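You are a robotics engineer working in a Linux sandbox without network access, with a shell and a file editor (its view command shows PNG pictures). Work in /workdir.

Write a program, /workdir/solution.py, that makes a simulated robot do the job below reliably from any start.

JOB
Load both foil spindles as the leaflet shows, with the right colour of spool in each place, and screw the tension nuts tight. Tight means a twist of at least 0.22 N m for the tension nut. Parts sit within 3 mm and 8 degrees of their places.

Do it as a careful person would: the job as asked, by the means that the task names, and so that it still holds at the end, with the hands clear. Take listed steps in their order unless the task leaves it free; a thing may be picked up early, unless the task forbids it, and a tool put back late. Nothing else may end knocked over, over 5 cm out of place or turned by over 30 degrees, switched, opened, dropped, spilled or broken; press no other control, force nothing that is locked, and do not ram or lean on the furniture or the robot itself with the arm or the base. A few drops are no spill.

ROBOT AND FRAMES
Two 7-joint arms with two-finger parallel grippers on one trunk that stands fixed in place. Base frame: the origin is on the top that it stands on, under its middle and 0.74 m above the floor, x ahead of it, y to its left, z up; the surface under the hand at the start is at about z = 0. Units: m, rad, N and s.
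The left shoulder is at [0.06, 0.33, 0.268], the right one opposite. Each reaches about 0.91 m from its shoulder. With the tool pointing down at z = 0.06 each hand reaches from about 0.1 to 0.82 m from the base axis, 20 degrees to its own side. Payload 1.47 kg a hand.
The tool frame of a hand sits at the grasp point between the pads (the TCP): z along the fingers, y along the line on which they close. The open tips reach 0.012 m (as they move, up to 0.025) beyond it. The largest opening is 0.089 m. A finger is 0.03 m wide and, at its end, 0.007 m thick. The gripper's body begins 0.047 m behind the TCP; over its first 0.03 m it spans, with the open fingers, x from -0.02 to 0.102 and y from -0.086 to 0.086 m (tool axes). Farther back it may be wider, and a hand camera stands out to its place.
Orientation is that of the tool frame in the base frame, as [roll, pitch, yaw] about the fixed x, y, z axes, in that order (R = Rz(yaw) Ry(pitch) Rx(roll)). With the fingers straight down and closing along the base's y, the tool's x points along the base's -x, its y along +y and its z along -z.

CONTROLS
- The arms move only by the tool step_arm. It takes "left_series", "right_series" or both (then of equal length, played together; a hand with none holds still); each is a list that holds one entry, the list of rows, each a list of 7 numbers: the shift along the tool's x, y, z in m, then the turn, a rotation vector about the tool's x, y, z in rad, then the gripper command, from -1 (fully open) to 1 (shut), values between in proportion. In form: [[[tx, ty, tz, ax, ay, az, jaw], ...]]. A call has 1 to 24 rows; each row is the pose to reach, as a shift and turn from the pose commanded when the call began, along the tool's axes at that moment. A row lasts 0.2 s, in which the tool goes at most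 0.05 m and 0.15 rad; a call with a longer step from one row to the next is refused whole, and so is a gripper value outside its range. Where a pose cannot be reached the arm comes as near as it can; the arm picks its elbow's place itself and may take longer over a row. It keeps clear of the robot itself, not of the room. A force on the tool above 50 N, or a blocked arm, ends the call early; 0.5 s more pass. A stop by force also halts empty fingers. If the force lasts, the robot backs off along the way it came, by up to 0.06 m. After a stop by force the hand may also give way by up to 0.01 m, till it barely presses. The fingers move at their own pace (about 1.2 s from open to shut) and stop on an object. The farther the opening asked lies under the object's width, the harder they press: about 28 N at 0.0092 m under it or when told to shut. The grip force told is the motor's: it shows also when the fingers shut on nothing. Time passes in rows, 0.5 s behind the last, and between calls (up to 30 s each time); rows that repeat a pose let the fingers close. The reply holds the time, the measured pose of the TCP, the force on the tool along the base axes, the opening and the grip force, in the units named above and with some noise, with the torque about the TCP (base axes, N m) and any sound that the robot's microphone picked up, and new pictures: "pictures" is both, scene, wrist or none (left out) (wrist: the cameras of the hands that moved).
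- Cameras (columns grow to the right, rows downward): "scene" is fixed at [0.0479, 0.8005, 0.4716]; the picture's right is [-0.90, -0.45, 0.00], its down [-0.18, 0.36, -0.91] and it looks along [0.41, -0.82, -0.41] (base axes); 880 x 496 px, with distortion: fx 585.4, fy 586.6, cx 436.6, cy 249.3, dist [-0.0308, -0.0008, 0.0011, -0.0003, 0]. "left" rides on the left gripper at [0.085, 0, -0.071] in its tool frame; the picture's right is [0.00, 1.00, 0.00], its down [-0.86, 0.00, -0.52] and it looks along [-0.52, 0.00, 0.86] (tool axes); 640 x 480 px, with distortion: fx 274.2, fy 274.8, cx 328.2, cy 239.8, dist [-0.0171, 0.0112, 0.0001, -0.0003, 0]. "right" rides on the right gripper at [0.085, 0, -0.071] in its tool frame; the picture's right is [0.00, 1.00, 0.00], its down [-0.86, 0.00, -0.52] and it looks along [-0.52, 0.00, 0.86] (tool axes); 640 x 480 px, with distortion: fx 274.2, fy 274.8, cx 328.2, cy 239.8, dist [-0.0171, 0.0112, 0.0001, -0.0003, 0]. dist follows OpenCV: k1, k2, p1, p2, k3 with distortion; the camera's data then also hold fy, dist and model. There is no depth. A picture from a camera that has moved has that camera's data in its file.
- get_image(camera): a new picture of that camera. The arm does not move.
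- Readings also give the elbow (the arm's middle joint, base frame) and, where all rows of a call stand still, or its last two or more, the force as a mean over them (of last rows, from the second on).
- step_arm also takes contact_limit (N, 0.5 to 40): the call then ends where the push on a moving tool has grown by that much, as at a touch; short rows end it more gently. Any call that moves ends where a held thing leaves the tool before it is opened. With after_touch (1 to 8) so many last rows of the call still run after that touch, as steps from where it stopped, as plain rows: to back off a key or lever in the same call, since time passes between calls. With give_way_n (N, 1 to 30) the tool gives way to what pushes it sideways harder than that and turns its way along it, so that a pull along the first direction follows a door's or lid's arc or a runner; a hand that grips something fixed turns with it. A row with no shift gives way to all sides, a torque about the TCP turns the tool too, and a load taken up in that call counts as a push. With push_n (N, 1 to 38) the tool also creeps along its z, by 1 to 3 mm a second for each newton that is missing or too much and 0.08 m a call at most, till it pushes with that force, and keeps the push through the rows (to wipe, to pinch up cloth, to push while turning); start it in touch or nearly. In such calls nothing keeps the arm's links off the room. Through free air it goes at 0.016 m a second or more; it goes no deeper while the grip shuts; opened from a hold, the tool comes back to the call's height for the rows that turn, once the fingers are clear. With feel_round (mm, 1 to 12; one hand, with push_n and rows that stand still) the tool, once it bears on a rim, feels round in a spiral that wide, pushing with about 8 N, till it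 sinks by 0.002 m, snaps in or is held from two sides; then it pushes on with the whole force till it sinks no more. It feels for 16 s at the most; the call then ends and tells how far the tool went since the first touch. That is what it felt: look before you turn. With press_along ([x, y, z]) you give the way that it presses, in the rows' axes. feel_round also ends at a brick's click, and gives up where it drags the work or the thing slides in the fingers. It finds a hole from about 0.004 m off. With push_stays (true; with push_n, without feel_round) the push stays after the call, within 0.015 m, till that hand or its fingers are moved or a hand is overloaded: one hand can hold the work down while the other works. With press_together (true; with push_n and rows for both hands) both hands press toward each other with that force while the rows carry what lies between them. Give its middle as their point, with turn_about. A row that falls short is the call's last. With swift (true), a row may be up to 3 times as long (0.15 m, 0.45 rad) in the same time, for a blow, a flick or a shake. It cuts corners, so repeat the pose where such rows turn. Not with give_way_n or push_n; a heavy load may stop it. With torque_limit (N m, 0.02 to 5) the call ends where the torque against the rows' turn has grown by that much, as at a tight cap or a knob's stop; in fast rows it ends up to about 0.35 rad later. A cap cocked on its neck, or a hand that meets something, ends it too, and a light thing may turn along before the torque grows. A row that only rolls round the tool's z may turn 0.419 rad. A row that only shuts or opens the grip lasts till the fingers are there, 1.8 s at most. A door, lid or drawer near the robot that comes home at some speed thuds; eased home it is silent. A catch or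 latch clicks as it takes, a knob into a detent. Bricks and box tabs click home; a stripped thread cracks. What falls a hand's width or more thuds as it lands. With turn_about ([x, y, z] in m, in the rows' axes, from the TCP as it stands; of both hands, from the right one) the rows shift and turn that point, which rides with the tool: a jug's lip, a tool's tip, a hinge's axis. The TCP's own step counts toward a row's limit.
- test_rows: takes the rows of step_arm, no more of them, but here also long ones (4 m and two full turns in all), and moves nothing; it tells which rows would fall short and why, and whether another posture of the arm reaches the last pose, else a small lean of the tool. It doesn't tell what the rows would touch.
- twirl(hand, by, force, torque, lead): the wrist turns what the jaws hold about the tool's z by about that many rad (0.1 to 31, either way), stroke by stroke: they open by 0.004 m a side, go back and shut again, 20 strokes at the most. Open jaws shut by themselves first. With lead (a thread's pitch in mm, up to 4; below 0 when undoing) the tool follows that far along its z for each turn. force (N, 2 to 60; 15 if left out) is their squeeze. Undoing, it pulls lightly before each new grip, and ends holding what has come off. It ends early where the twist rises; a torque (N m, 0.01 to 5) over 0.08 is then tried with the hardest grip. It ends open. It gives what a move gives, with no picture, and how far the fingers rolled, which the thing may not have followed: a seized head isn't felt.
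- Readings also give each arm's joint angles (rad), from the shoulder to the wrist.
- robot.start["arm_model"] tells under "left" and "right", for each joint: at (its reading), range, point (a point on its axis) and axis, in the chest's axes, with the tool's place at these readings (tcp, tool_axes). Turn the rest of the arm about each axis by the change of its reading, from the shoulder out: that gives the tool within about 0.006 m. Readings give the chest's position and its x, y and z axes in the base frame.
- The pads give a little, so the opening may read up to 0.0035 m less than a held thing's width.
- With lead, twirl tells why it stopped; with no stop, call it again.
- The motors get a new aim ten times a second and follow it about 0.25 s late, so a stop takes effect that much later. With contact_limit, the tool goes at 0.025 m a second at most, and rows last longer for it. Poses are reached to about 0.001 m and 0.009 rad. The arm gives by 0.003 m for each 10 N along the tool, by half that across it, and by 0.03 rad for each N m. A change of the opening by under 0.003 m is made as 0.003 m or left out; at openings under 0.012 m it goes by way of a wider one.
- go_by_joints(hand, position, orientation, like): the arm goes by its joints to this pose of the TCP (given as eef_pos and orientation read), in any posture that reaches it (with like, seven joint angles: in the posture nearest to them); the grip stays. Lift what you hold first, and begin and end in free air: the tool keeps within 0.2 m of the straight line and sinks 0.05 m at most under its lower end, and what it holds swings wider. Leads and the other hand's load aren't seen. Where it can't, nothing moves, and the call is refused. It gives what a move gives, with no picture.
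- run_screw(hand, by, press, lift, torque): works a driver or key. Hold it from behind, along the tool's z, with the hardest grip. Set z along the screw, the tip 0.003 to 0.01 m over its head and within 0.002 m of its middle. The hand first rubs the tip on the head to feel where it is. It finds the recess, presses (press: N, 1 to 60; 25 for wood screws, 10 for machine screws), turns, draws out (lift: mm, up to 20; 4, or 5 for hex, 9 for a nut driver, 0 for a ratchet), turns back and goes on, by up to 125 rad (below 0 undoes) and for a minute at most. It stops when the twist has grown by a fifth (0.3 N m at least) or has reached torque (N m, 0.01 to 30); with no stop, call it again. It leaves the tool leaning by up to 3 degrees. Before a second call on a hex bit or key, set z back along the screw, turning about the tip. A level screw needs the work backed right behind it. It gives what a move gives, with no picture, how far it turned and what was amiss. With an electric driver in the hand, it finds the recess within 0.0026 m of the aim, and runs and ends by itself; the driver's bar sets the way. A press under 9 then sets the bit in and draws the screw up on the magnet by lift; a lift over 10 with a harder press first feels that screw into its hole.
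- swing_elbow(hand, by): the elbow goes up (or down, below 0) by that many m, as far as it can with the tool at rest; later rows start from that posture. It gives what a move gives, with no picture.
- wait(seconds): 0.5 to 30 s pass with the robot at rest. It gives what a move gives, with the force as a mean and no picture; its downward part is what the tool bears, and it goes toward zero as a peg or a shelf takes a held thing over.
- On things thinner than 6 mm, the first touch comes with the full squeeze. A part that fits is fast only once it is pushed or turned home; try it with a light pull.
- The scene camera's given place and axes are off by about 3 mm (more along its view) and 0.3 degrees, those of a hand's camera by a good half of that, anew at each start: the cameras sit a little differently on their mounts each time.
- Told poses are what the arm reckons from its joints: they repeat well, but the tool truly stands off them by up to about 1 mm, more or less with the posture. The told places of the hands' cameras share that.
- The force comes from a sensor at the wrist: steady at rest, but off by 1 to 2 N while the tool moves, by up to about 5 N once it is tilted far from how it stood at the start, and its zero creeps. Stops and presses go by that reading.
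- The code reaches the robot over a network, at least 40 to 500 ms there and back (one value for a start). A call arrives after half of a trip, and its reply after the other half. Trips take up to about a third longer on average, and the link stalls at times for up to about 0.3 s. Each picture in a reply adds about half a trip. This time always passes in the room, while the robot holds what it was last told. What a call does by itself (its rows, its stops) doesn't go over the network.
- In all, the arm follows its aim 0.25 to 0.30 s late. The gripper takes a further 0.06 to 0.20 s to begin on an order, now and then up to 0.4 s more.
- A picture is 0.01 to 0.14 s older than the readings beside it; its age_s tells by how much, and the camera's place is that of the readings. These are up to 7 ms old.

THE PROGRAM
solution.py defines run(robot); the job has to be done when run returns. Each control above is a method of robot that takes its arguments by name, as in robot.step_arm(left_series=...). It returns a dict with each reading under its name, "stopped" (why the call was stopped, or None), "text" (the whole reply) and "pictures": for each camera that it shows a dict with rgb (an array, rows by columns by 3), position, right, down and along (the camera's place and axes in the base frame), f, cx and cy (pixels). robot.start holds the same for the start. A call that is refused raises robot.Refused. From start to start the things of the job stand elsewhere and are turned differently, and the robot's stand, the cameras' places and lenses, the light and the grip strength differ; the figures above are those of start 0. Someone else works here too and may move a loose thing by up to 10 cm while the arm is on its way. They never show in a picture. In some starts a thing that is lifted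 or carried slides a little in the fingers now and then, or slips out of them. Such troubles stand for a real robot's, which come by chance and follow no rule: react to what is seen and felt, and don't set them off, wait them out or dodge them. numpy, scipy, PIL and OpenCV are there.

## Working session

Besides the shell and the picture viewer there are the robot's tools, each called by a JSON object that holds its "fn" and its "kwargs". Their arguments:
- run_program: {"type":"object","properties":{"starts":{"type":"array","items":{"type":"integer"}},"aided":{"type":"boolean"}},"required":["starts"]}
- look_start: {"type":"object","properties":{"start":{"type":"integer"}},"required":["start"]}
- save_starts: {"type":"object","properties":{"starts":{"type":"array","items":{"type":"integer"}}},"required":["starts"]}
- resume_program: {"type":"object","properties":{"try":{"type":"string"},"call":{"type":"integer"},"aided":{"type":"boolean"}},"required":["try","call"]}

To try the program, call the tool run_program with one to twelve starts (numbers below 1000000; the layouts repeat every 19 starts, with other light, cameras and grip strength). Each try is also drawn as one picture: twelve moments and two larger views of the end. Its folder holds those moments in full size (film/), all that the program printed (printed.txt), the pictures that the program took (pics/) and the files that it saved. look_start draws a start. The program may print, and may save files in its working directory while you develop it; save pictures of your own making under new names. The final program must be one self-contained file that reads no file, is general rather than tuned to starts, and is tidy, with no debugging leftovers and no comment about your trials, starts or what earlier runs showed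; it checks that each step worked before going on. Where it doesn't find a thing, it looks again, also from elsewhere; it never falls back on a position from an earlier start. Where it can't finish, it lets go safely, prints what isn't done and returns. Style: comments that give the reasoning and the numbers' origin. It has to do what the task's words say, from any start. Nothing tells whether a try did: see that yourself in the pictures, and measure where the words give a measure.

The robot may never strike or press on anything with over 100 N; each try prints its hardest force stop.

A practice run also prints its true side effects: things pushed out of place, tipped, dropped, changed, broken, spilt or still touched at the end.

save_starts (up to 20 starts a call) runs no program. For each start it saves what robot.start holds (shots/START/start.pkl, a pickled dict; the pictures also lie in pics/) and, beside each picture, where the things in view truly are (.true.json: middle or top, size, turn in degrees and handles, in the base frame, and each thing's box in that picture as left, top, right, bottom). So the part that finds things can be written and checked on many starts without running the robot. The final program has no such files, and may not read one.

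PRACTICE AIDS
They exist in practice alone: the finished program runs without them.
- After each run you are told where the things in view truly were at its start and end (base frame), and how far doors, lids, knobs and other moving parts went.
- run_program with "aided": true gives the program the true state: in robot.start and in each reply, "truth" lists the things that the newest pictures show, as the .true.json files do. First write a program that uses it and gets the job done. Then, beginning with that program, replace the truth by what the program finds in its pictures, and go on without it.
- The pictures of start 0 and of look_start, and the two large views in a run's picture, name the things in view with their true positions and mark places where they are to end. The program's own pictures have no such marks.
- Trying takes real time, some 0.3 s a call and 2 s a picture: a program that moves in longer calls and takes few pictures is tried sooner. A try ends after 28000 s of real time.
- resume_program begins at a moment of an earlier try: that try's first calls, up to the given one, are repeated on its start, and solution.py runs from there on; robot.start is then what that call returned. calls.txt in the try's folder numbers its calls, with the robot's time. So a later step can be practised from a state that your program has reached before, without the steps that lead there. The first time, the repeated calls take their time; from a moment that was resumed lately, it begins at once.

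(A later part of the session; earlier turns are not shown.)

```bash
cd /workdir && ls -la . src dev runs | head -100 && wc -l src/* && cat src/10_geometry.py src/20_things.py
```

```text
.:
total 56
drwxr-xr-x  8 agent agent  4096 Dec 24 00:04 .
drwxr-xr-x 22 root  root   4096 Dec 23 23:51 ..
drwxr-xr-x  2 agent agent  4096 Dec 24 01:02 dev
drwxr-xr-x  2 agent agent  4096 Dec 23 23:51 pics
drwxr-xr-x 36 agent agent  4096 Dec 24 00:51 runs
drwxr-xr-x 22 agent agent  4096 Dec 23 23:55 shots
-rw-r--r--  1 agent agent 22224 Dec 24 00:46 solution.py
drwxr-xr-x  2 agent agent  4096 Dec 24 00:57 src
drwxr-xr-x  3 agent agent  4096 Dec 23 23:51 start0

dev:
total 11248
drwxr-xr-x 2 agent agent    4096 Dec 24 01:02 .
drwxr-xr-x 8 agent agent    4096 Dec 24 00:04 ..
-rw-r--r-- 1 agent agent 1962296 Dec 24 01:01 a.png
-rw-r--r-- 1 agent agent 2582935 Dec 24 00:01 b.png
-rw-r--r-- 1 agent agent    1582 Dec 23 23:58 cam.py
-rw-r--r-- 1 agent agent     518 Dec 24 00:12 crops.py
-rw-r--r-- 1 agent agent    1782 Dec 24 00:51 data.py
-rw-r--r-- 1 agent agent    2656 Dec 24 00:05 exp1.py
-rw-r--r-- 1 agent agent    3642 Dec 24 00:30 exp2.py
-rw-r--r-- 1 agent agent    4596 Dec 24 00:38 exp3.py
-rw-r--r-- 1 agent agent     579 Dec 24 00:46 exp4.py
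-rw-r--r-- 1 agent agent    2388 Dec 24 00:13 exp_common.py
-rw-r--r-- 1 agent agent    1575 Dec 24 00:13 exp_model.py
-rw-r--r-- 1 agent agent 1333056 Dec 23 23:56 leaf0.png
-rw-r--r-- 1 agent agent     308 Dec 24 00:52 lib.py
-rw-r--r-- 1 agent agent    2639 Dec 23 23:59 lib0.py
-rw-r--r-- 1 agent agent 2377797 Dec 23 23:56 m0.png
-rw-r--r-- 1 agent agent 2383037 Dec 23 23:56 m1.png
-rw-r--r-- 1 agent agent     627 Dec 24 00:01 mont.py
-rw-r--r-- 1 agent agent     864 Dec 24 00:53 plot.py
-rw-r--r-- 1 agent agent     821 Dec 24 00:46 rec.py
-rw-r--r-- 1 agent agent  681834 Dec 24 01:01 rows.pkl
-rw-r--r-- 1 agent agent     722 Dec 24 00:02 summ.py
-rw-r--r-- 1 agent agent     514 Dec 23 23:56 summ2.py
-rw-r--r-- 1 agent agent     518 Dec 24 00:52 t.py
-rw-r--r-- 1 agent agent    1468 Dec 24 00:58 t10.py
-rw-r--r-- 1 agent agent     774 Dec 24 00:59 t11.py
-rw-r--r-- 1 agent agent    1269 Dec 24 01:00 t12.py
-rw-r--r-- 1 agent agent     587 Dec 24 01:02 t13.py
-rw-r--r-- 1 agent agent     902 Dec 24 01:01 t14.py
-rw-r--r-- 1 agent agent     446 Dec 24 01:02 t15.py
-rw-r--r-- 1 agent agent    1379 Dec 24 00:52 t2.py
-rw-r--r-- 1 agent agent    1857 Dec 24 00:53 t3.py
-rw-r--r-- 1 agent agent    1391 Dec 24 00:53 t4.py
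-rw-r--r-- 1 agent agent     954 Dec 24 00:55 t5.py
-rw-r--r-- 1 agent agent     642 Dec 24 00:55 t6.py
-rw-r--r-- 1 agent agent     517 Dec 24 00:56 t7.py
-rw-r--r-- 1 agent agent     775 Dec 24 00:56 t8.py
-rw-r--r-- 1 agent agent    1285 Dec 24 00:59 t9.py
-rw-r--r-- 1 agent agent   24319 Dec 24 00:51 truths.pkl
-rw-r--r-- 1 agent agent    2829 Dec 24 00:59 vis.py
-rw-r--r-- 1 agent agent   14838 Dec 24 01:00 worlds.pkl

runs:
total 144
drwxr-xr-x 36 agent agent 4096 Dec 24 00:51 .
drwxr-xr-x  8 agent agent 4096 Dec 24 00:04 ..
drwxr-xr-x  3 agent agent 4096 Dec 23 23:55 002_start1
drwxr-xr-x  4 agent agent 4096 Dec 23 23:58 003_start2
drwxr-xr-x  4 agent agent 4096 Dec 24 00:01 004_start2
drwxr-xr-x  4 agent agent 4096 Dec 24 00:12 005_start2
drwxr-xr-x  4 agent agent 4096 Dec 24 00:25 006_start2
drwxr-xr-x  4 agent agent 4096 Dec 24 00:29 007_start2
drwxr-xr-x  4 agent agent 4096 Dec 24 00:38 008_start2
drwxr-xr-x  4 agent agent 4096 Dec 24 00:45 009_start2
drwxr-xr-x  4 agent agent 4096 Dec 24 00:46 010_start20
drwxr-xr-x  4 agent agent 4096 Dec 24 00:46 010_start22
drwxr-xr-x  4 agent agent 4096 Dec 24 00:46 010_start29
drwxr-xr-x  4 agent agent 4096 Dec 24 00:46 010_start33
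drwxr-xr-x  4 agent agent 4096 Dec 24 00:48 011_start21
drwxr-xr-x  4 agent agent 4096 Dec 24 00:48 011_start23
drwxr-xr-x  4 agent agent 4096 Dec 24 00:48 011_start24
drwxr-xr-x  4 agent agent 4096 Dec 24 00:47 011_start25
drwxr-xr-x  4 agent agent 4096 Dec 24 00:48 011_start26
drwxr-xr-x  4 agent agent 4096 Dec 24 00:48 011_start27
drwxr-xr-x  4 agent agent 4096 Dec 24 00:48 011_start28
drwxr-xr-x  4 agent agent 4096 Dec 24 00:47 011_start31
drwxr-xr-x  4 agent agent 4096 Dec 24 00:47 011_start32
drwxr-xr-x  4 agent agent 4096 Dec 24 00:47 011_start34
drwxr-xr-x  4 agent agent 4096 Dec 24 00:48 011_start37
drwxr-xr-x  4 agent agent 4096 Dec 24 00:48 011_start38
drwxr-xr-x  4 agent agent 4096 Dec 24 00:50 012_start30
drwxr-xr-x  4 agent agent 4096 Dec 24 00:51 012_start35
drwxr-xr-x  4 agent agent 4096 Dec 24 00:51 012_start36
drwxr-xr-x  4 agent agent 4096 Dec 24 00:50 012_start39
drwxr-xr-x  4 agent agent 4096 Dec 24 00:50 012_start41
drwxr-xr-x  4 agent agent 4096 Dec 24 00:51 012_start43
drwxr-xr-x  4 agent agent 4096 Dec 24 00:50 012_start44
drwxr-xr-x  4 agent agent 4096 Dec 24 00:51 012_start48
drwxr-xr-x  4 agent agent 4096 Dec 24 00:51 012_start49
drwxr-xr-x  4 agent agent 4096 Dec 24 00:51 012_start54

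src:
total 68
drwxr-xr-x 2 agent agent  4096 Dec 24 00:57 .
drwxr-xr-x 8 agent agent  4096 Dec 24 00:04 ..
  143 src/10_geometry.py
  181 src/20_things.py
  177 src/30_view.py
   87 src/35_find.py
  272 src/40_arm.py
   77 src/50_control.py
  937 total
from dataclasses import dataclass
from functools import cached_property
from itertools import product

import cv2
import numpy as np
from scipy.spatial.transform import Rotation

MM = 0.001
UP = np.array([0.0, 0.0, 1.0])
HANDS = ("left", "right")


# --------------------------------------------------------------------------------------
# Geometry
# --------------------------------------------------------------------------------------

def norm(v):
    return np.sqrt(np.einsum("...i,...i", v, v))


def unit(v):
    v = np.asarray(v, float)
    return v / np.maximum(norm(v), 1e-12)[..., None]


def level(heading):
    """The horizontal unit vector with this compass heading."""
    return np.array([np.cos(heading), np.sin(heading), 0.0])


def turn(rotvec):
    return Rotation.from_rotvec(rotvec).as_matrix()


def turn_vector(matrix):
    return Rotation.from_matrix(matrix).as_rotvec()


def turns_about(axis, angles):
    """Rotation matrices about one unit axis for a whole array of angles (Rodrigues)."""
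    k = np.cross(np.eye(3), axis)
    angles = np.asarray(angles)[..., None, None]
    return np.eye(3) + np.sin(angles) * k + (1 - np.cos(angles)) * (k @ k)


def turn_onto(a, b):
    """The smallest rotation that takes direction a to direction b."""
    cross = np.cross(a, b)
    if norm(cross) < 1e-9:
        return np.eye(3) if a @ b > 0 else turn(np.pi * unit(np.cross(a, [0.6, 0.8, 0.0])))
    return turn(unit(cross) * np.arctan2(norm(cross), a @ b))


def wrap(angle):
    return (angle + np.pi) % (2 * np.pi) - np.pi


@dataclass
class Pose:
    """A frame: its origin p and the matrix R whose columns are its axes."""
    p: np.ndarray
    R: np.ndarray

    def out(self, local):
        return np.asarray(local) @ self.R.T + self.p

    def into(self, points):
        return (np.asarray(points) - self.p) @ self.R

    def shifted(self, by):
        return Pose(self.p + by, self.R)

    def __matmul__(self, inner):
        return Pose(self.out(inner.p), self.R @ inner.R)

    def inverse(self):
        return Pose(-self.p @ self.R, self.R.T)

    def toward(self, other, share):
        swing = turn_vector(self.R.T @ other.R)
        return Pose(self.p + share * (other.p - self.p), self.R @ turn(share * swing))


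def flat_pose(x, y, yaw, z=0.0):
    return Pose(np.array([x, y, z]), turns_about(UP, yaw))


def tool_axes(heading, lean):
    """Tool axes with the camera side facing `heading` and the fingers pointing `lean`
    away from straight down toward that same side, so that the camera is on top."""
    ahead = level(heading)
    x = np.cos(lean) * ahead + np.sin(lean) * UP
    z = np.sin(lean) * ahead - np.cos(lean) * UP
    return np.column_stack([x, np.cross(z, x), z])


@dataclass
class Box:
    pose: Pose
    half: tuple

    def distance(self, points):
        d = np.abs(self.pose.into(points)) - self.half
        return norm(np.maximum(d, 0)) + np.minimum(d.max(-1), 0)

    def hides(self, eye, points):
        """Which of the points lie behind this box, seen from the eye (slab test)."""
        start = self.pose.into(eye)
        ray = self.pose.into(points) - start + 1e-12
        a, b = (self.half - start) / ray, (-start - self.half) / ray
        enter, leave = np.minimum(a, b).max(-1), np.maximum(a, b).min(-1)
        return np.maximum(enter, 0) < np.minimum(leave, 1)


@dataclass
class Rod:
    """A flat-ended cylinder from a to b."""
    a: np.ndarray
    b: np.ndarray
    radius: float

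    def distance(self, points):
        span = np.subtract(self.b, self.a)
        rel = points - np.add(self.a, self.b) / 2
        along = rel @ unit(span)
        side = np.sqrt(np.maximum(norm(rel) ** 2 - along ** 2, 0)) - self.radius
        end = np.abs(along) - norm(span) / 2
        inside = np.minimum(np.maximum(side, end), 0)
        return np.hypot(np.maximum(side, 0), np.maximum(end, 0)) + inside

    def hides(self, eye, points):
        """Which of the points lie behind this rod: the line of sight is tested where it
        comes nearest to the axis between the two end planes."""
        span = np.subtract(self.b, self.a)
        start, ray, axis = eye - self.a, points - eye, unit(span)
        ends = (np.array([[0], [norm(span)]]) - start @ axis) / (ray @ axis + 1e-12)
        enter, leave = np.maximum(ends.min(0), 0), np.minimum(ends.max(0), 1)
        start, ray = np.cross(start, axis), np.cross(ray, axis)
        nearest = np.clip(-(ray @ start) / (norm(ray) ** 2 + 1e-12), enter, leave)
        return (enter < leave) & (norm(start + nearest[:, None] * ray) < self.radius)


# --------------------------------------------------------------------------------------
# The things of the job. Sizes are in mm, measured in close-up pictures.
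# --------------------------------------------------------------------------------------

def lines(*pairs, spacing=2 * MM):
    """Edge samples along straight lines: rows of a point and the stretch it stands for."""
    samples = []
    for a, b in np.array(pairs, float):
        count = int(norm(b - a) / spacing) + 1
        along = a + (np.arange(count)[:, None] + 0.5) / count * (b - a)
        samples.append(np.c_[along, np.tile((b - a) / count, (count, 1))])
    return np.concatenate(samples)


def lattice(x0, x1, y0, y1, pitch, z=0.0):
    x, y = np.mgrid[x0:x1 + 1e-9:pitch, y0:y1 + 1e-9:pitch]
    return np.stack([x, y, np.full_like(x, z)], -1)


def circle(radius, z):
    """Edge samples, about 2 mm apart, round the z axis."""
    count = int(np.pi * radius / MM) + 6
    a = np.arange(count) * 2 * np.pi / count
    return np.c_[radius * np.cos(a), radius * np.sin(a), np.full(count, z),
                 2 * np.pi * radius / count * np.c_[-np.sin(a), np.cos(a), 0 * a]]


class Kind:
    """A kind of part. All are turned shapes with a bore, given by the (radius, height)
    corners of their outer wall. Their own frame is in the middle, z along the bore."""

    def __init__(self, name, wall, bore, colours, mouth=None, core=None):
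        self.name, self.bore, self.colours = name, bore * MM, colours
        self.radius, self.height = np.max(wall, 0) * MM
        self.wall = np.array(wall) * MM - [0, self.height / 2]
        self.two_way = np.allclose(self.wall, self.wall[::-1] * [1, -1])
        rings = [(r * MM, end * self.height / 2)
                 for r in (mouth or bore, core) if r for end in (-1, 1)]
        self.circles = np.concatenate([circle(r, z) for r, z in [*self.wall, *rings]])
        section = np.array([rings[-2], *self.wall, rings[-1]])
        self.skin = np.concatenate([circle(r, z)[:, :3] for r, z in (section[1:] + section[:-1]) / 2])

    def in_sight(self, eye, points):
        """Which points on the part are not hidden by the part itself."""
        steps = np.geomspace(0.5 * MM, 2 * self.radius, 12)[:, None, None]
        x, y, z = np.moveaxis(points + steps * unit(eye - points), -1, 0)
        r, outer = np.hypot(x, y), np.interp(z, self.wall[:, 1], self.wall[:, 0], 0, 0)
        return ~((r > self.bore + 0.1 * MM) & (r < outer - 0.1 * MM)).any(0)

    def edges(self, eye):
        """The rims and the two outlines of each wall that can be seen from the eye."""
        found = [self.circles]
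        for (r0, z0), (r1, z1) in zip(self.wall, self.wall[1:]):
            if z1 > z0:
                graze = (r0 + (r1 - r0) * (eye[2] - z0) / (z1 - z0)) / max(norm(eye[:2]), MM)
                for side in (-1, 1) if abs(graze) < 1 else ():
                    out = level(np.arctan2(eye[1], eye[0]) + side * np.arccos(graze))
                    found.append(lines((r0 * out + z0 * UP, r1 * out + z1 * UP)))
        found = np.concatenate(found)
        return found[self.in_sight(eye, found[:, :3])]

    def depth(self, tilt):
        """How far the part reaches below its middle when its axis is tilted from upright."""
        return (self.wall @ [abs(np.sin(tilt)), -np.cos(tilt)]).max()

    def rests(self):
        """The tilts at which it can lie: one for each side of its convex outline."""
        hull = cv2.convexHull(np.float32(np.r_[self.wall, self.wall * [-1, 1]] / MM))[:, 0]
        dr, dz = (np.roll(hull, -1, 0) - hull).T
        tilts = np.unique(np.arctan2(np.abs(dz), dr).round(4).astype(float))
        return tilts[tilts < 1.6] if self.two_way else tilts


def spool(colour, height, looks):
    return Kind(f"{colour} spool", [(25, 0), (25, height)], 12.5, looks, core=15.5)


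# Glossy parts also take on the paler colours listed after their own when they glare.
DISC = Kind("brake disc", [(19, 0), (19, 10)], 6.5, ("cork",))
CONE = Kind("end cone", [(21, 0), (21, 10), (12, 10), (10, 22)], 6.5, ("black", "grey"), mouth=7.2)
DOUBLE = Kind("double cone", [(10, 0), (12, 12), (21, 12), (21, 22), (12, 22), (10, 34)], 6.5,
              ("white",), mouth=7.2)
GOLD, SILVER = spool("gold", 50, ("gold",)), spool("silver", 50, ("white", "grey"))
RED, BLUE = spool("red", 30, ("red",)), spool("blue", 30, ("blue",))
SPRING = Kind("tension spring", [(12, 0), (12, 20)], 6.5, ("green",))
NUT = Kind("tension nut", [(9, 0), (9, 7), (16.7, 7), (16.7, 16)], 4.2, ("brass", "white"), mouth=4.8)
KINDS = (DISC, CONE, DOUBLE, GOLD, SILVER, RED, BLUE, SPRING, NUT)


def attitude(heading, tilt):
    """Axes of a part whose own z is tilted from upright toward a heading."""
    return turns_about(UP, heading) @ turn([0, tilt, 0])


@dataclass(eq=False)
class Part:
    kind: Kind
    pose: Pose
    score: float = 1.0      # how well the best picture of it matched

    @property
    def axis(self):
        return self.pose.R[:, 2]

    def solids(self):
        return [Rod(*self.pose.out([z0 * UP, z1 * UP]), max(r0, r1))
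                for (r0, z0), (r1, z1) in zip(self.kind.wall, self.kind.wall[1:]) if z1 > z0]


class Stand:
    """The plate with its two spindles. Seen from the front, which is the edge with the
    yellow stripe, x points to the right."""
    HALF = np.array([0.120, 0.055])
    TOP, SHOULDER, TIP = 0.016, 0.152, 0.169    # plate, end of the 12 mm shaft, end of the stud
    FEET = np.array([[-0.061, 0, 0], [0.061, 0, 0]])
    STRIPE = -0.051
    TEAL_MIDDLE, TEAL_LENGTH = TOP * UP, 0.24
    PATCHES = ((lattice(-0.11, 0.11, -0.03, 0.05, 0.02, TOP), ("teal",)),
               (lattice(-0.11, 0.11, STRIPE, STRIPE, 0.01, TOP), ("gold", "brass", "green")),
               (lattice(-0.035, 0.035, -0.042, -0.042, 0.002, TOP), ("white", "grey")),     # the label
               (lattice(-0.11, 0.11, -0.075, -0.075, 0.02), ("table",)),
               (lattice(-0.11, 0.11, 0.075, 0.075, 0.02), ("table",)))

    @classmethod
    def edges(cls, eye):
        """The plate's upper edges, and the lower ones on the sides that face the eye."""
        corners = np.c_[cls.HALF * [(-1, -1), (1, -1), (1, 1), (-1, 1)], np.full(4, cls.TOP)]
        pairs = []
        for a, b in zip(corners, np.roll(corners, -1, 0)):
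            pairs.append((a, b))
            if np.cross(b - a, UP) @ (eye - a) > 0:
                pairs.append((a - cls.TOP * UP, b - cls.TOP * UP))
        pairs += [[(x, cls.STRIPE + y, cls.TOP) for x in (-0.116, 0.116)] for y in (-1.5 * MM, 1.5 * MM)]
        return lines(*pairs, spacing=4 * MM)


class Leaflet:
    """The sloping board. Its frame is under the middle of its lower edge, x to the right."""
    SLOPE = turn([np.radians(55), 0, 0])
    HALF_WIDTH, LENGTH = 0.21, 0.325
    PANEL = np.array([(0.056, 0.013, 0), (0.195, 0.013, 0), (0.195, 0.076, 0), (0.056, 0.076, 0)]) @ SLOPE.T
    TEAL_MIDDLE, TEAL_LENGTH = PANEL.mean(0), 0.139
    PATCHES = ((lattice(0.065, 0.19, 0.021, 0.07, 0.012) @ SLOPE.T, ("teal",)),
               (lattice(-0.2, 0.05, 0.008, 0.008, 0.01) @ SLOPE.T, ("white", "grey")),
               (lattice(-0.2, 0.2, 0.09, 0.3, 0.04) @ SLOPE.T, ("white", "grey")),
               (lattice(-0.2, 0.2, -0.015, -0.015, 0.02), ("table",)))

    @classmethod
    def edges(cls, eye):
        """The board's outline and the dark panel that shows the stand from above."""
        board = [(-1, 0, 0), (1, 0, 0), (1, 1, 0), (-1, 1, 0)] * np.r_[cls.HALF_WIDTH, cls.LENGTH, 0] @ cls.SLOPE.T
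        return lines(*[(shape[k - 1], shape[k]) for shape in (board, cls.PANEL) for k in range(4)], spacing=6 * MM)

    @classmethod
    def solid(cls, pose):
        middle = pose @ Pose(cls.SLOPE @ [0, cls.LENGTH / 2, 0], cls.SLOPE)
        return Box(middle, (cls.HALF_WIDTH + 3 * MM, cls.LENGTH / 2 + 3 * MM, 4 * MM))


class Fingers:
    """The wide open fingers as the hand's own camera sees them, in the tool frame."""
    OUTLINE = np.array([[(14, 45, 11.1), (-14, 45, 11.1)], [(-15.3, 45, 9), (-15.3, 45, -22)],
                        [(14.7, 47.5, 11.6), (14.7, 51, 11.6)], [(14.7, 52.3, 9), (14.7, 52.3, -6)]]) * MM

    @classmethod
    def edges(cls, eye):
        return lines(*cls.OUTLINE, *cls.OUTLINE * [1, -1, 1], spacing=MM)

    @staticmethod
    def hiders(tool, opening):
        """Boxes for what the hand hides from its camera: pads, their backs, links, body."""
        half, tip = opening / 2 / MM, fingertip(opening) / MM
        boxes = [((0, 0, -80), (25, 58, 34))]
        for side in (-1, 1):
            boxes += [((0, side * (half + 4), tip - 20), (16, 4.5, 21)),
                      ((0, side * (half + 8), tip - 40), (16, 8, 25)),
                      ((0, side * (half + 14), tip - 60), (20, 14, 22))]
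        return [Box(Pose(tool.out(np.multiply(middle, MM)), tool.R), np.multiply(half_size, MM))
                for middle, half_size in boxes]
```

```bash
cd /workdir && cat src/30_view.py src/35_find.py
```

```text
# --------------------------------------------------------------------------------------
# Pictures: colours, edges, and fitting a known shape to them
# --------------------------------------------------------------------------------------

# Colours are judged against the table, which takes out each camera's cast and exposure.
# A tone is (brightness, red - green, green - blue) in log units; against true grey the
# beige table has this tint:
TABLE_TINT = np.float32([0.05, 0.13])
TONES = np.float32([[1 / 3, 1 / 3, 1 / 3], [1, -1, 0], [0, 1, -1]])

# Ranges of hue (degrees), saturation and brightness. Shade and glare keep the hue.
ANY = (-999, 999)
COLOURS = {
    "table": ((45, 95), (0.085, 0.21), (-0.75, 0.4)),
    "red": ((-45, 25), (0.40, 9), ANY),
    "cork": ((30, 56), (0.30, 0.65), (-0.95, 0.15)),
    "brass": ((58, 100), (0.21, 0.50), (-0.45, 9)),
    "gold": ((62, 100), (0.45, 9), ANY),
    "green": ((115, 170), (0.25, 9), ANY),
    "teal": ((180, 235), (0.10, 0.72), (-9, 0.1)),
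    "blue": ((215, 290), (0.45, 9), ANY),
    "black": (ANY, (0, 0.16), (-9, -0.6)),
    "grey": (ANY, (0, 0.075), (-0.6, 0.05)),
    "white": (ANY, (0, 0.09), (0.05, 9)),
}


def pick_pixels(image, pixels, outside=0):
    """The image's values at a two-dimensional array of fractional pixel positions."""
    return cv2.remap(image, np.float32(pixels), None, cv2.INTER_LINEAR, borderValue=outside)


class View:
    """One picture from a hand's camera. `hiders` are solids that may stand in the way."""

    def __init__(self, picture, camera=None, hiders=()):
        self.rgb, self.hiders = np.float32(picture["rgb"]), list(hiders)
        axes = np.transpose([picture[key] for key in ("right", "down", "along")])
        self.camera = camera or Pose(np.array(picture["position"]), turn(turn_vector(axes)))
        self.focus = np.array([picture["f"], picture.get("fy", picture["f"])])
        self.middle = np.array([picture["cx"], picture["cy"]]) - 0.5    # told from a pixel's corner
        self.dist = np.array(picture.get("dist", np.zeros(5)), float)
        self.size = np.array(self.rgb.shape[1::-1])
        self.masks, self.fields = {}, {}

    def project(self, points):
        q = self.camera.into(points)
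        x, y = np.moveaxis(np.clip(q[..., :2] / np.maximum(q[..., 2:], 1e-6), -2, 2), -1, 0)
        k1, k2, p1, p2, k3 = self.dist
        r2 = x * x + y * y
        gain = 1 + r2 * (k1 + r2 * (k2 + r2 * k3)) * (r2 < 3) + 2 * (p1 * y + p2 * x)
        return np.stack([x * gain + p2 * r2, y * gain + p1 * r2], -1) * self.focus + self.middle

    def on_plane(self, pixels, z):
        """Where the lines of sight through these pixels meet the height z."""
        flat = cv2.undistortPoints(((pixels - self.middle) / self.focus).reshape(-1, 1, 2),
                                   np.eye(3), self.dist)[:, 0]
        rays = np.c_[flat, np.ones(len(flat))] @ self.camera.R.T
        return self.camera.p + rays * (z - self.camera.p[2]) / np.minimum(rays[:, 2:], -1e-3)

    def shows(self, points, hiders=()):
        """Which of the points are in the picture and not behind anything known."""
        seen = (np.abs(self.project(points) - self.size / 2) < self.size / 2 - 3).all(-1)
        for solid in [*self.hiders, *hiders]:
            seen[seen] = ~solid.hides(self.camera.p, points[seen])
        return seen

    @cached_property
    def tone(self):
        """Hue, saturation and brightness of each pixel."""
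        tone = cv2.transform(np.log(cv2.GaussianBlur(self.rgb, (0, 0), 0.8) + 4), TONES)
        # The gripper's white body, at the foot of the picture, tells roughly how the table
        # must look. The pixels that come near to that tell it exactly.
        table = np.median(tone[-30:-5, 220:-220].reshape(-1, 3), 0) + np.r_[-0.2, 0.9 * TABLE_TINT]
        samples = tone[:-60:6, ::6].reshape(-1, 3)
        for within in (0.06, 0.04, 0.04):
            near = samples[norm((samples - table) * [0.05, 1, 1]) < within]
            table = np.median(near, 0) if len(near) > 200 else table
        tone -= np.float32(table - np.r_[0, TABLE_TINT])
        saturation, hue = cv2.cartToPolar(tone[..., 1], tone[..., 2], angleInDegrees=True)
        return np.dstack([(hue + 50) % 360 - 50, saturation, tone[..., 0]])

    def mask(self, *colours):
        if colours not in self.masks:
            found = [cv2.inRange(self.tone, *np.transpose(COLOURS[name])) for name in colours]
            self.masks[colours] = np.float32(np.any(found, 0))
        return self.masks[colours]

    def share(self, points, *colours, hiders=()):
        """The share of those of the points in sight that have one of these colours."""
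        points = points[self.shows(points, hiders)]
        return float(pick_pixels(self.mask(*colours), self.project(points)[None]).mean()) if len(points) else 0.0

    def edge_field(self, blur):
        """Per pixel, the direction of the edge through it as (cos, sin) of twice its
        normal's angle, so that the contrast's sign doesn't matter. The length is near 1
        on the crest of any edge that stands out of the grain, however faint."""
        if blur not in self.fields and blur:
            self.fields[blur] = cv2.GaussianBlur(self.edge_field(0), (0, 0), blur) * (1 + blur ** 2) ** 0.5
        elif blur not in self.fields:
            tone = cv2.transform(np.log(cv2.GaussianBlur(self.rgb, (0, 0), 0.6) + EDGE_FLOOR), TONES)
            gx, gy = cv2.Scharr(tone, -1, 1, 0), cv2.Scharr(tone, -1, 0, 1)
            xx, xy, yy = (cv2.transform(a * b, np.ones((1, 3))) for a, b in ((gx, gx), (gx, gy), (gy, gy)))
            # Left out are grain, soft shadows (under 1.2 % a pixel; Scharr's gain is 32)
            # and the halos that a camera's sharpening draws beside strong edges.
            floor = 4 * float(np.median((xx + yy)[:280:4, ::4])) + (0.012 * 32) ** 2
            crest = sum(share * cv2.dilate(xx + yy, np.ones((n, n))) for n, share in ((3, 0.9), (7, 0.1)))
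            self.fields[blur] = np.dstack([xx - yy, 2 * xy]) / (crest[..., None] + floor)
        return self.fields[blur]

    def trace(self, shape, pose, hiders):
        """A shape's edge samples in sight: the points, their normals in the picture and
        their lengths in pixels, and which share of the shape's edges that is."""
        edges = shape.edges(pose.into(self.camera.p))
        points, stretch = pose.out(edges[:, :3]), edges[:, 3:] @ pose.R.T
        seen = self.shows(points, hiders)
        points, stretch = points[seen], stretch[seen]
        along = self.project(points + stretch / 2) - self.project(points - stretch / 2)
        return points, unit(along[:, ::-1] * [1, -1]), norm(along), seen.mean()

EDGE_FLOOR = 60


@dataclass
class Match:
    pose: Pose
    score: float = 0.0      # mean agreement of the edges in sight: 0 by chance, 1 at best
    seen: float = 0.0       # the share of the edges that is in sight
    length: float = 0.0     # and their length in pixels


def freedom(shifts=(), turns=()):
    """The ways in which a pose may be off, each as long as it may be off."""
    return np.array([[*v, 0, 0, 0] for v in shifts] + [[0, 0, 0, *v] for v in turns])


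def on_table(shift, yaw=0.0):
    return freedom(shift * np.eye(3)[:2], [yaw * UP] if yaw else [])


def fit(view, shape, pose, ways, hiders=(), pull=0.03):
    """Move a shape along the given ways until its edges lie best on the picture's: first
    over a grid that covers all of them, then over ever finer ones. `pull` is the score
    that going a whole way costs; it holds what the picture can't tell."""
    def grid(*halves):
        return np.stack(np.meshgrid(*[np.arange(-k, k + 1) for k in halves]), -1).reshape(-1, len(ways))

    guess, off = pose, np.zeros(len(ways))
    for stage in ((None,), (1.0, 0.5), (0.3, 0.1)):
        points, normals, lengths, seen = view.trace(shape, pose, hiders)
        if len(points) < 20:
            return Match(guess)
        pixels = view.project(points)
        motion = ways[:, None, :3] + np.cross(ways[:, None, 3:], points - pose.p)
        flow = (view.project(points + 0.01 * motion) - pixels) / 0.01
        across = np.einsum("wni,ni->wn", flow, normals)
        weights = np.c_[normals[:, 0] ** 2 - normals[:, 1] ** 2, 2 * normals.prod(1)]
        weights = np.float32(weights * lengths[:, None] / lengths.sum()).ravel()
        # Combine the ways so that each moves the edges on its own, by `reach` pixels.
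        reach, combined = np.linalg.eigh(across @ across.T / len(points))
        reach, step = np.sqrt(reach + 1), np.zeros(len(ways))
        for pitch in stage:
            if pitch is None:
                pitch = max(1.0, 2 * (reach.prod() / 1500) ** (1 / len(ways)))
                trials, blur = grid(*np.ceil(reach / pitch)), round(pitch)
            else:
                trials, blur = grid(*[2 if len(ways) < 5 else 1] * len(ways)), 0
            trials = step + (pitch * trials / reach) @ combined.T
            moved = pixels + (trials @ flow.reshape(len(ways), -1)).reshape(len(trials), -1, 2)
            scores = pick_pixels(view.edge_field(blur), moved).reshape(len(trials), -1) @ weights
            best = np.argmax(scores - pull * norm(off + trials) ** 2)
            step = trials[best]
        off = off + step
        pose = Pose(guess.p + off @ ways[:, :3], turn(off @ ways[:, 3:]) @ guess.R)
    return Match(pose, float(scores[best]), seen, lengths.sum())


# --------------------------------------------------------------------------------------
# Finding things in a picture
# --------------------------------------------------------------------------------------

class Table:
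    """The table top, as the rectangle round all that has been seen of it."""
    PITCH = 0.008

    def __init__(self):
        self.cells = lattice(-1, 1, -1, 1, self.PITCH)
        self.bare, self.seen = (np.zeros(self.cells.shape[:2], np.uint8) for _ in range(2))
        self.box = None

    def add(self, view):
        cells = self.cells.reshape(-1, 3)
        seen = view.shows(cells) & (unit(cells - view.camera.p)[:, 2] < -0.35)
        seen = seen.reshape(self.seen.shape)
        bare = np.uint8(seen & (pick_pixels(view.mask("table"), view.project(self.cells)) > 0.9))
        # Specks, and the thin fringe where a wall takes on the table's colour, don't count.
        self.bare |= cv2.morphologyEx(bare, cv2.MORPH_OPEN, np.ones((5, 5)))
        self.seen |= seen
        count, labels, stats, _ = cv2.connectedComponentsWithStats(self.bare)
        if count < 2:
            return
        top = labels == 1 + stats[1:, cv2.CC_STAT_AREA].argmax()
        rim = self.cells[top & (cv2.dilate(np.uint8(self.seen & ~top), None) > 0)]

        def extent(points, yaw):
            return np.sort(flat_pose(0, 0, yaw).into(points)[:, :2], 0)[[4, -5]]

        def on_sides(yaw):
            local = flat_pose(0, 0, yaw).into(rim)[:, None, :2]
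            return np.exp(-((local - extent(rim, yaw)) / 0.01) ** 2).sum()

        yaw = max(np.radians(np.arange(-45, 45, 0.5)), key=on_sides) if len(rim) > 20 else 0.0
        low, high = extent(self.cells[top], yaw)
        middle = flat_pose(0, 0, yaw) @ flat_pose(*(low + high) / 2, 0)
        self.box = Box(middle, np.r_[(high - low) / 2, 9])


def fit_fixture(view, shape, pose, ways, hiders=()):
    """Fit the stand or the leaflet, and lower the score where a patch has a wrong colour."""
    match = fit(view, shape, pose, ways, hiders)
    shares = [view.share(match.pose.out(patch.reshape(-1, 3)), *colours, hiders=hiders)
              for patch, colours in shape.PATCHES]
    match.colour = np.round(shares, 2)
    match.score *= min(1.0, np.mean(shares) / 0.7)
    return match


def locate(view, shape, hiders=()):
    """Find the stand or the leaflet. Each has a teal rectangle, whose long side is level:
    every teal blob of about its size is tried for it, both ways round."""
    count, labels, stats, _ = cv2.connectedComponentsWithStats(
        cv2.morphologyEx(np.uint8(view.mask("teal")), cv2.MORPH_OPEN, None))
    matches = [Match(None)]
    for label in np.flatnonzero(stats[:, cv2.CC_STAT_AREA] > 300)[1:]:
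        blob = view.on_plane(np.argwhere(labels == label)[::3, ::-1], shape.TEAL_MIDDLE[2])
        (x, y), (long, short), angle = cv2.minAreaRect(np.float32(blob[:, :2]))
        if not 0.8 < max(long, short) / shape.TEAL_LENGTH < 1.6:
            continue
        for yaw in np.radians(angle + 90 * (short > long) + np.array([0, 180])):
            pose = flat_pose(x, y, yaw) @ flat_pose(*-shape.TEAL_MIDDLE[:2], 0)
            matches.append(fit_fixture(view, shape, pose, on_table(0.02, 0.08), hiders))
    return max(matches, key=lambda match: match.score)


def fit_part(view, kind, pose, ways, hiders=()):
    """Fit a part, and lower its score where too little of it has the right colour."""
    match = fit(view, kind, pose, ways, hiders)
    skin = kind.skin[kind.in_sight(match.pose.into(view.camera.p), kind.skin)]
    match.colour = view.share(match.pose.out(skin), *kind.colours, hiders=hiders)
    match.score *= min(1.0, match.colour / 0.4)
    return match


def colour_spots(view, kind, table, hiders):
    """Places on the table where a part-sized patch has this kind's colour."""
    pitch, (hx, hy, _) = 0.004, table.half
    cells = table.pose.out(lattice(-hx, hx, -hy, hy, pitch, 0.7 * kind.height))
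    mask = pick_pixels(view.mask(*kind.colours), view.project(cells))
    size = kind.radius / pitch
    spots = cv2.GaussianBlur(mask, (0, 0), 0.7 * size) - cv2.GaussianBlur(mask, (0, 0), 1.6 * size)
    peaks = cells[(spots > 0.13) & (spots == cv2.dilate(spots, np.ones((int(size) * 2 + 1,) * 2)))]
    return peaks[view.shows(peaks, hiders) & (table.distance(peaks) < -0.01)]
```

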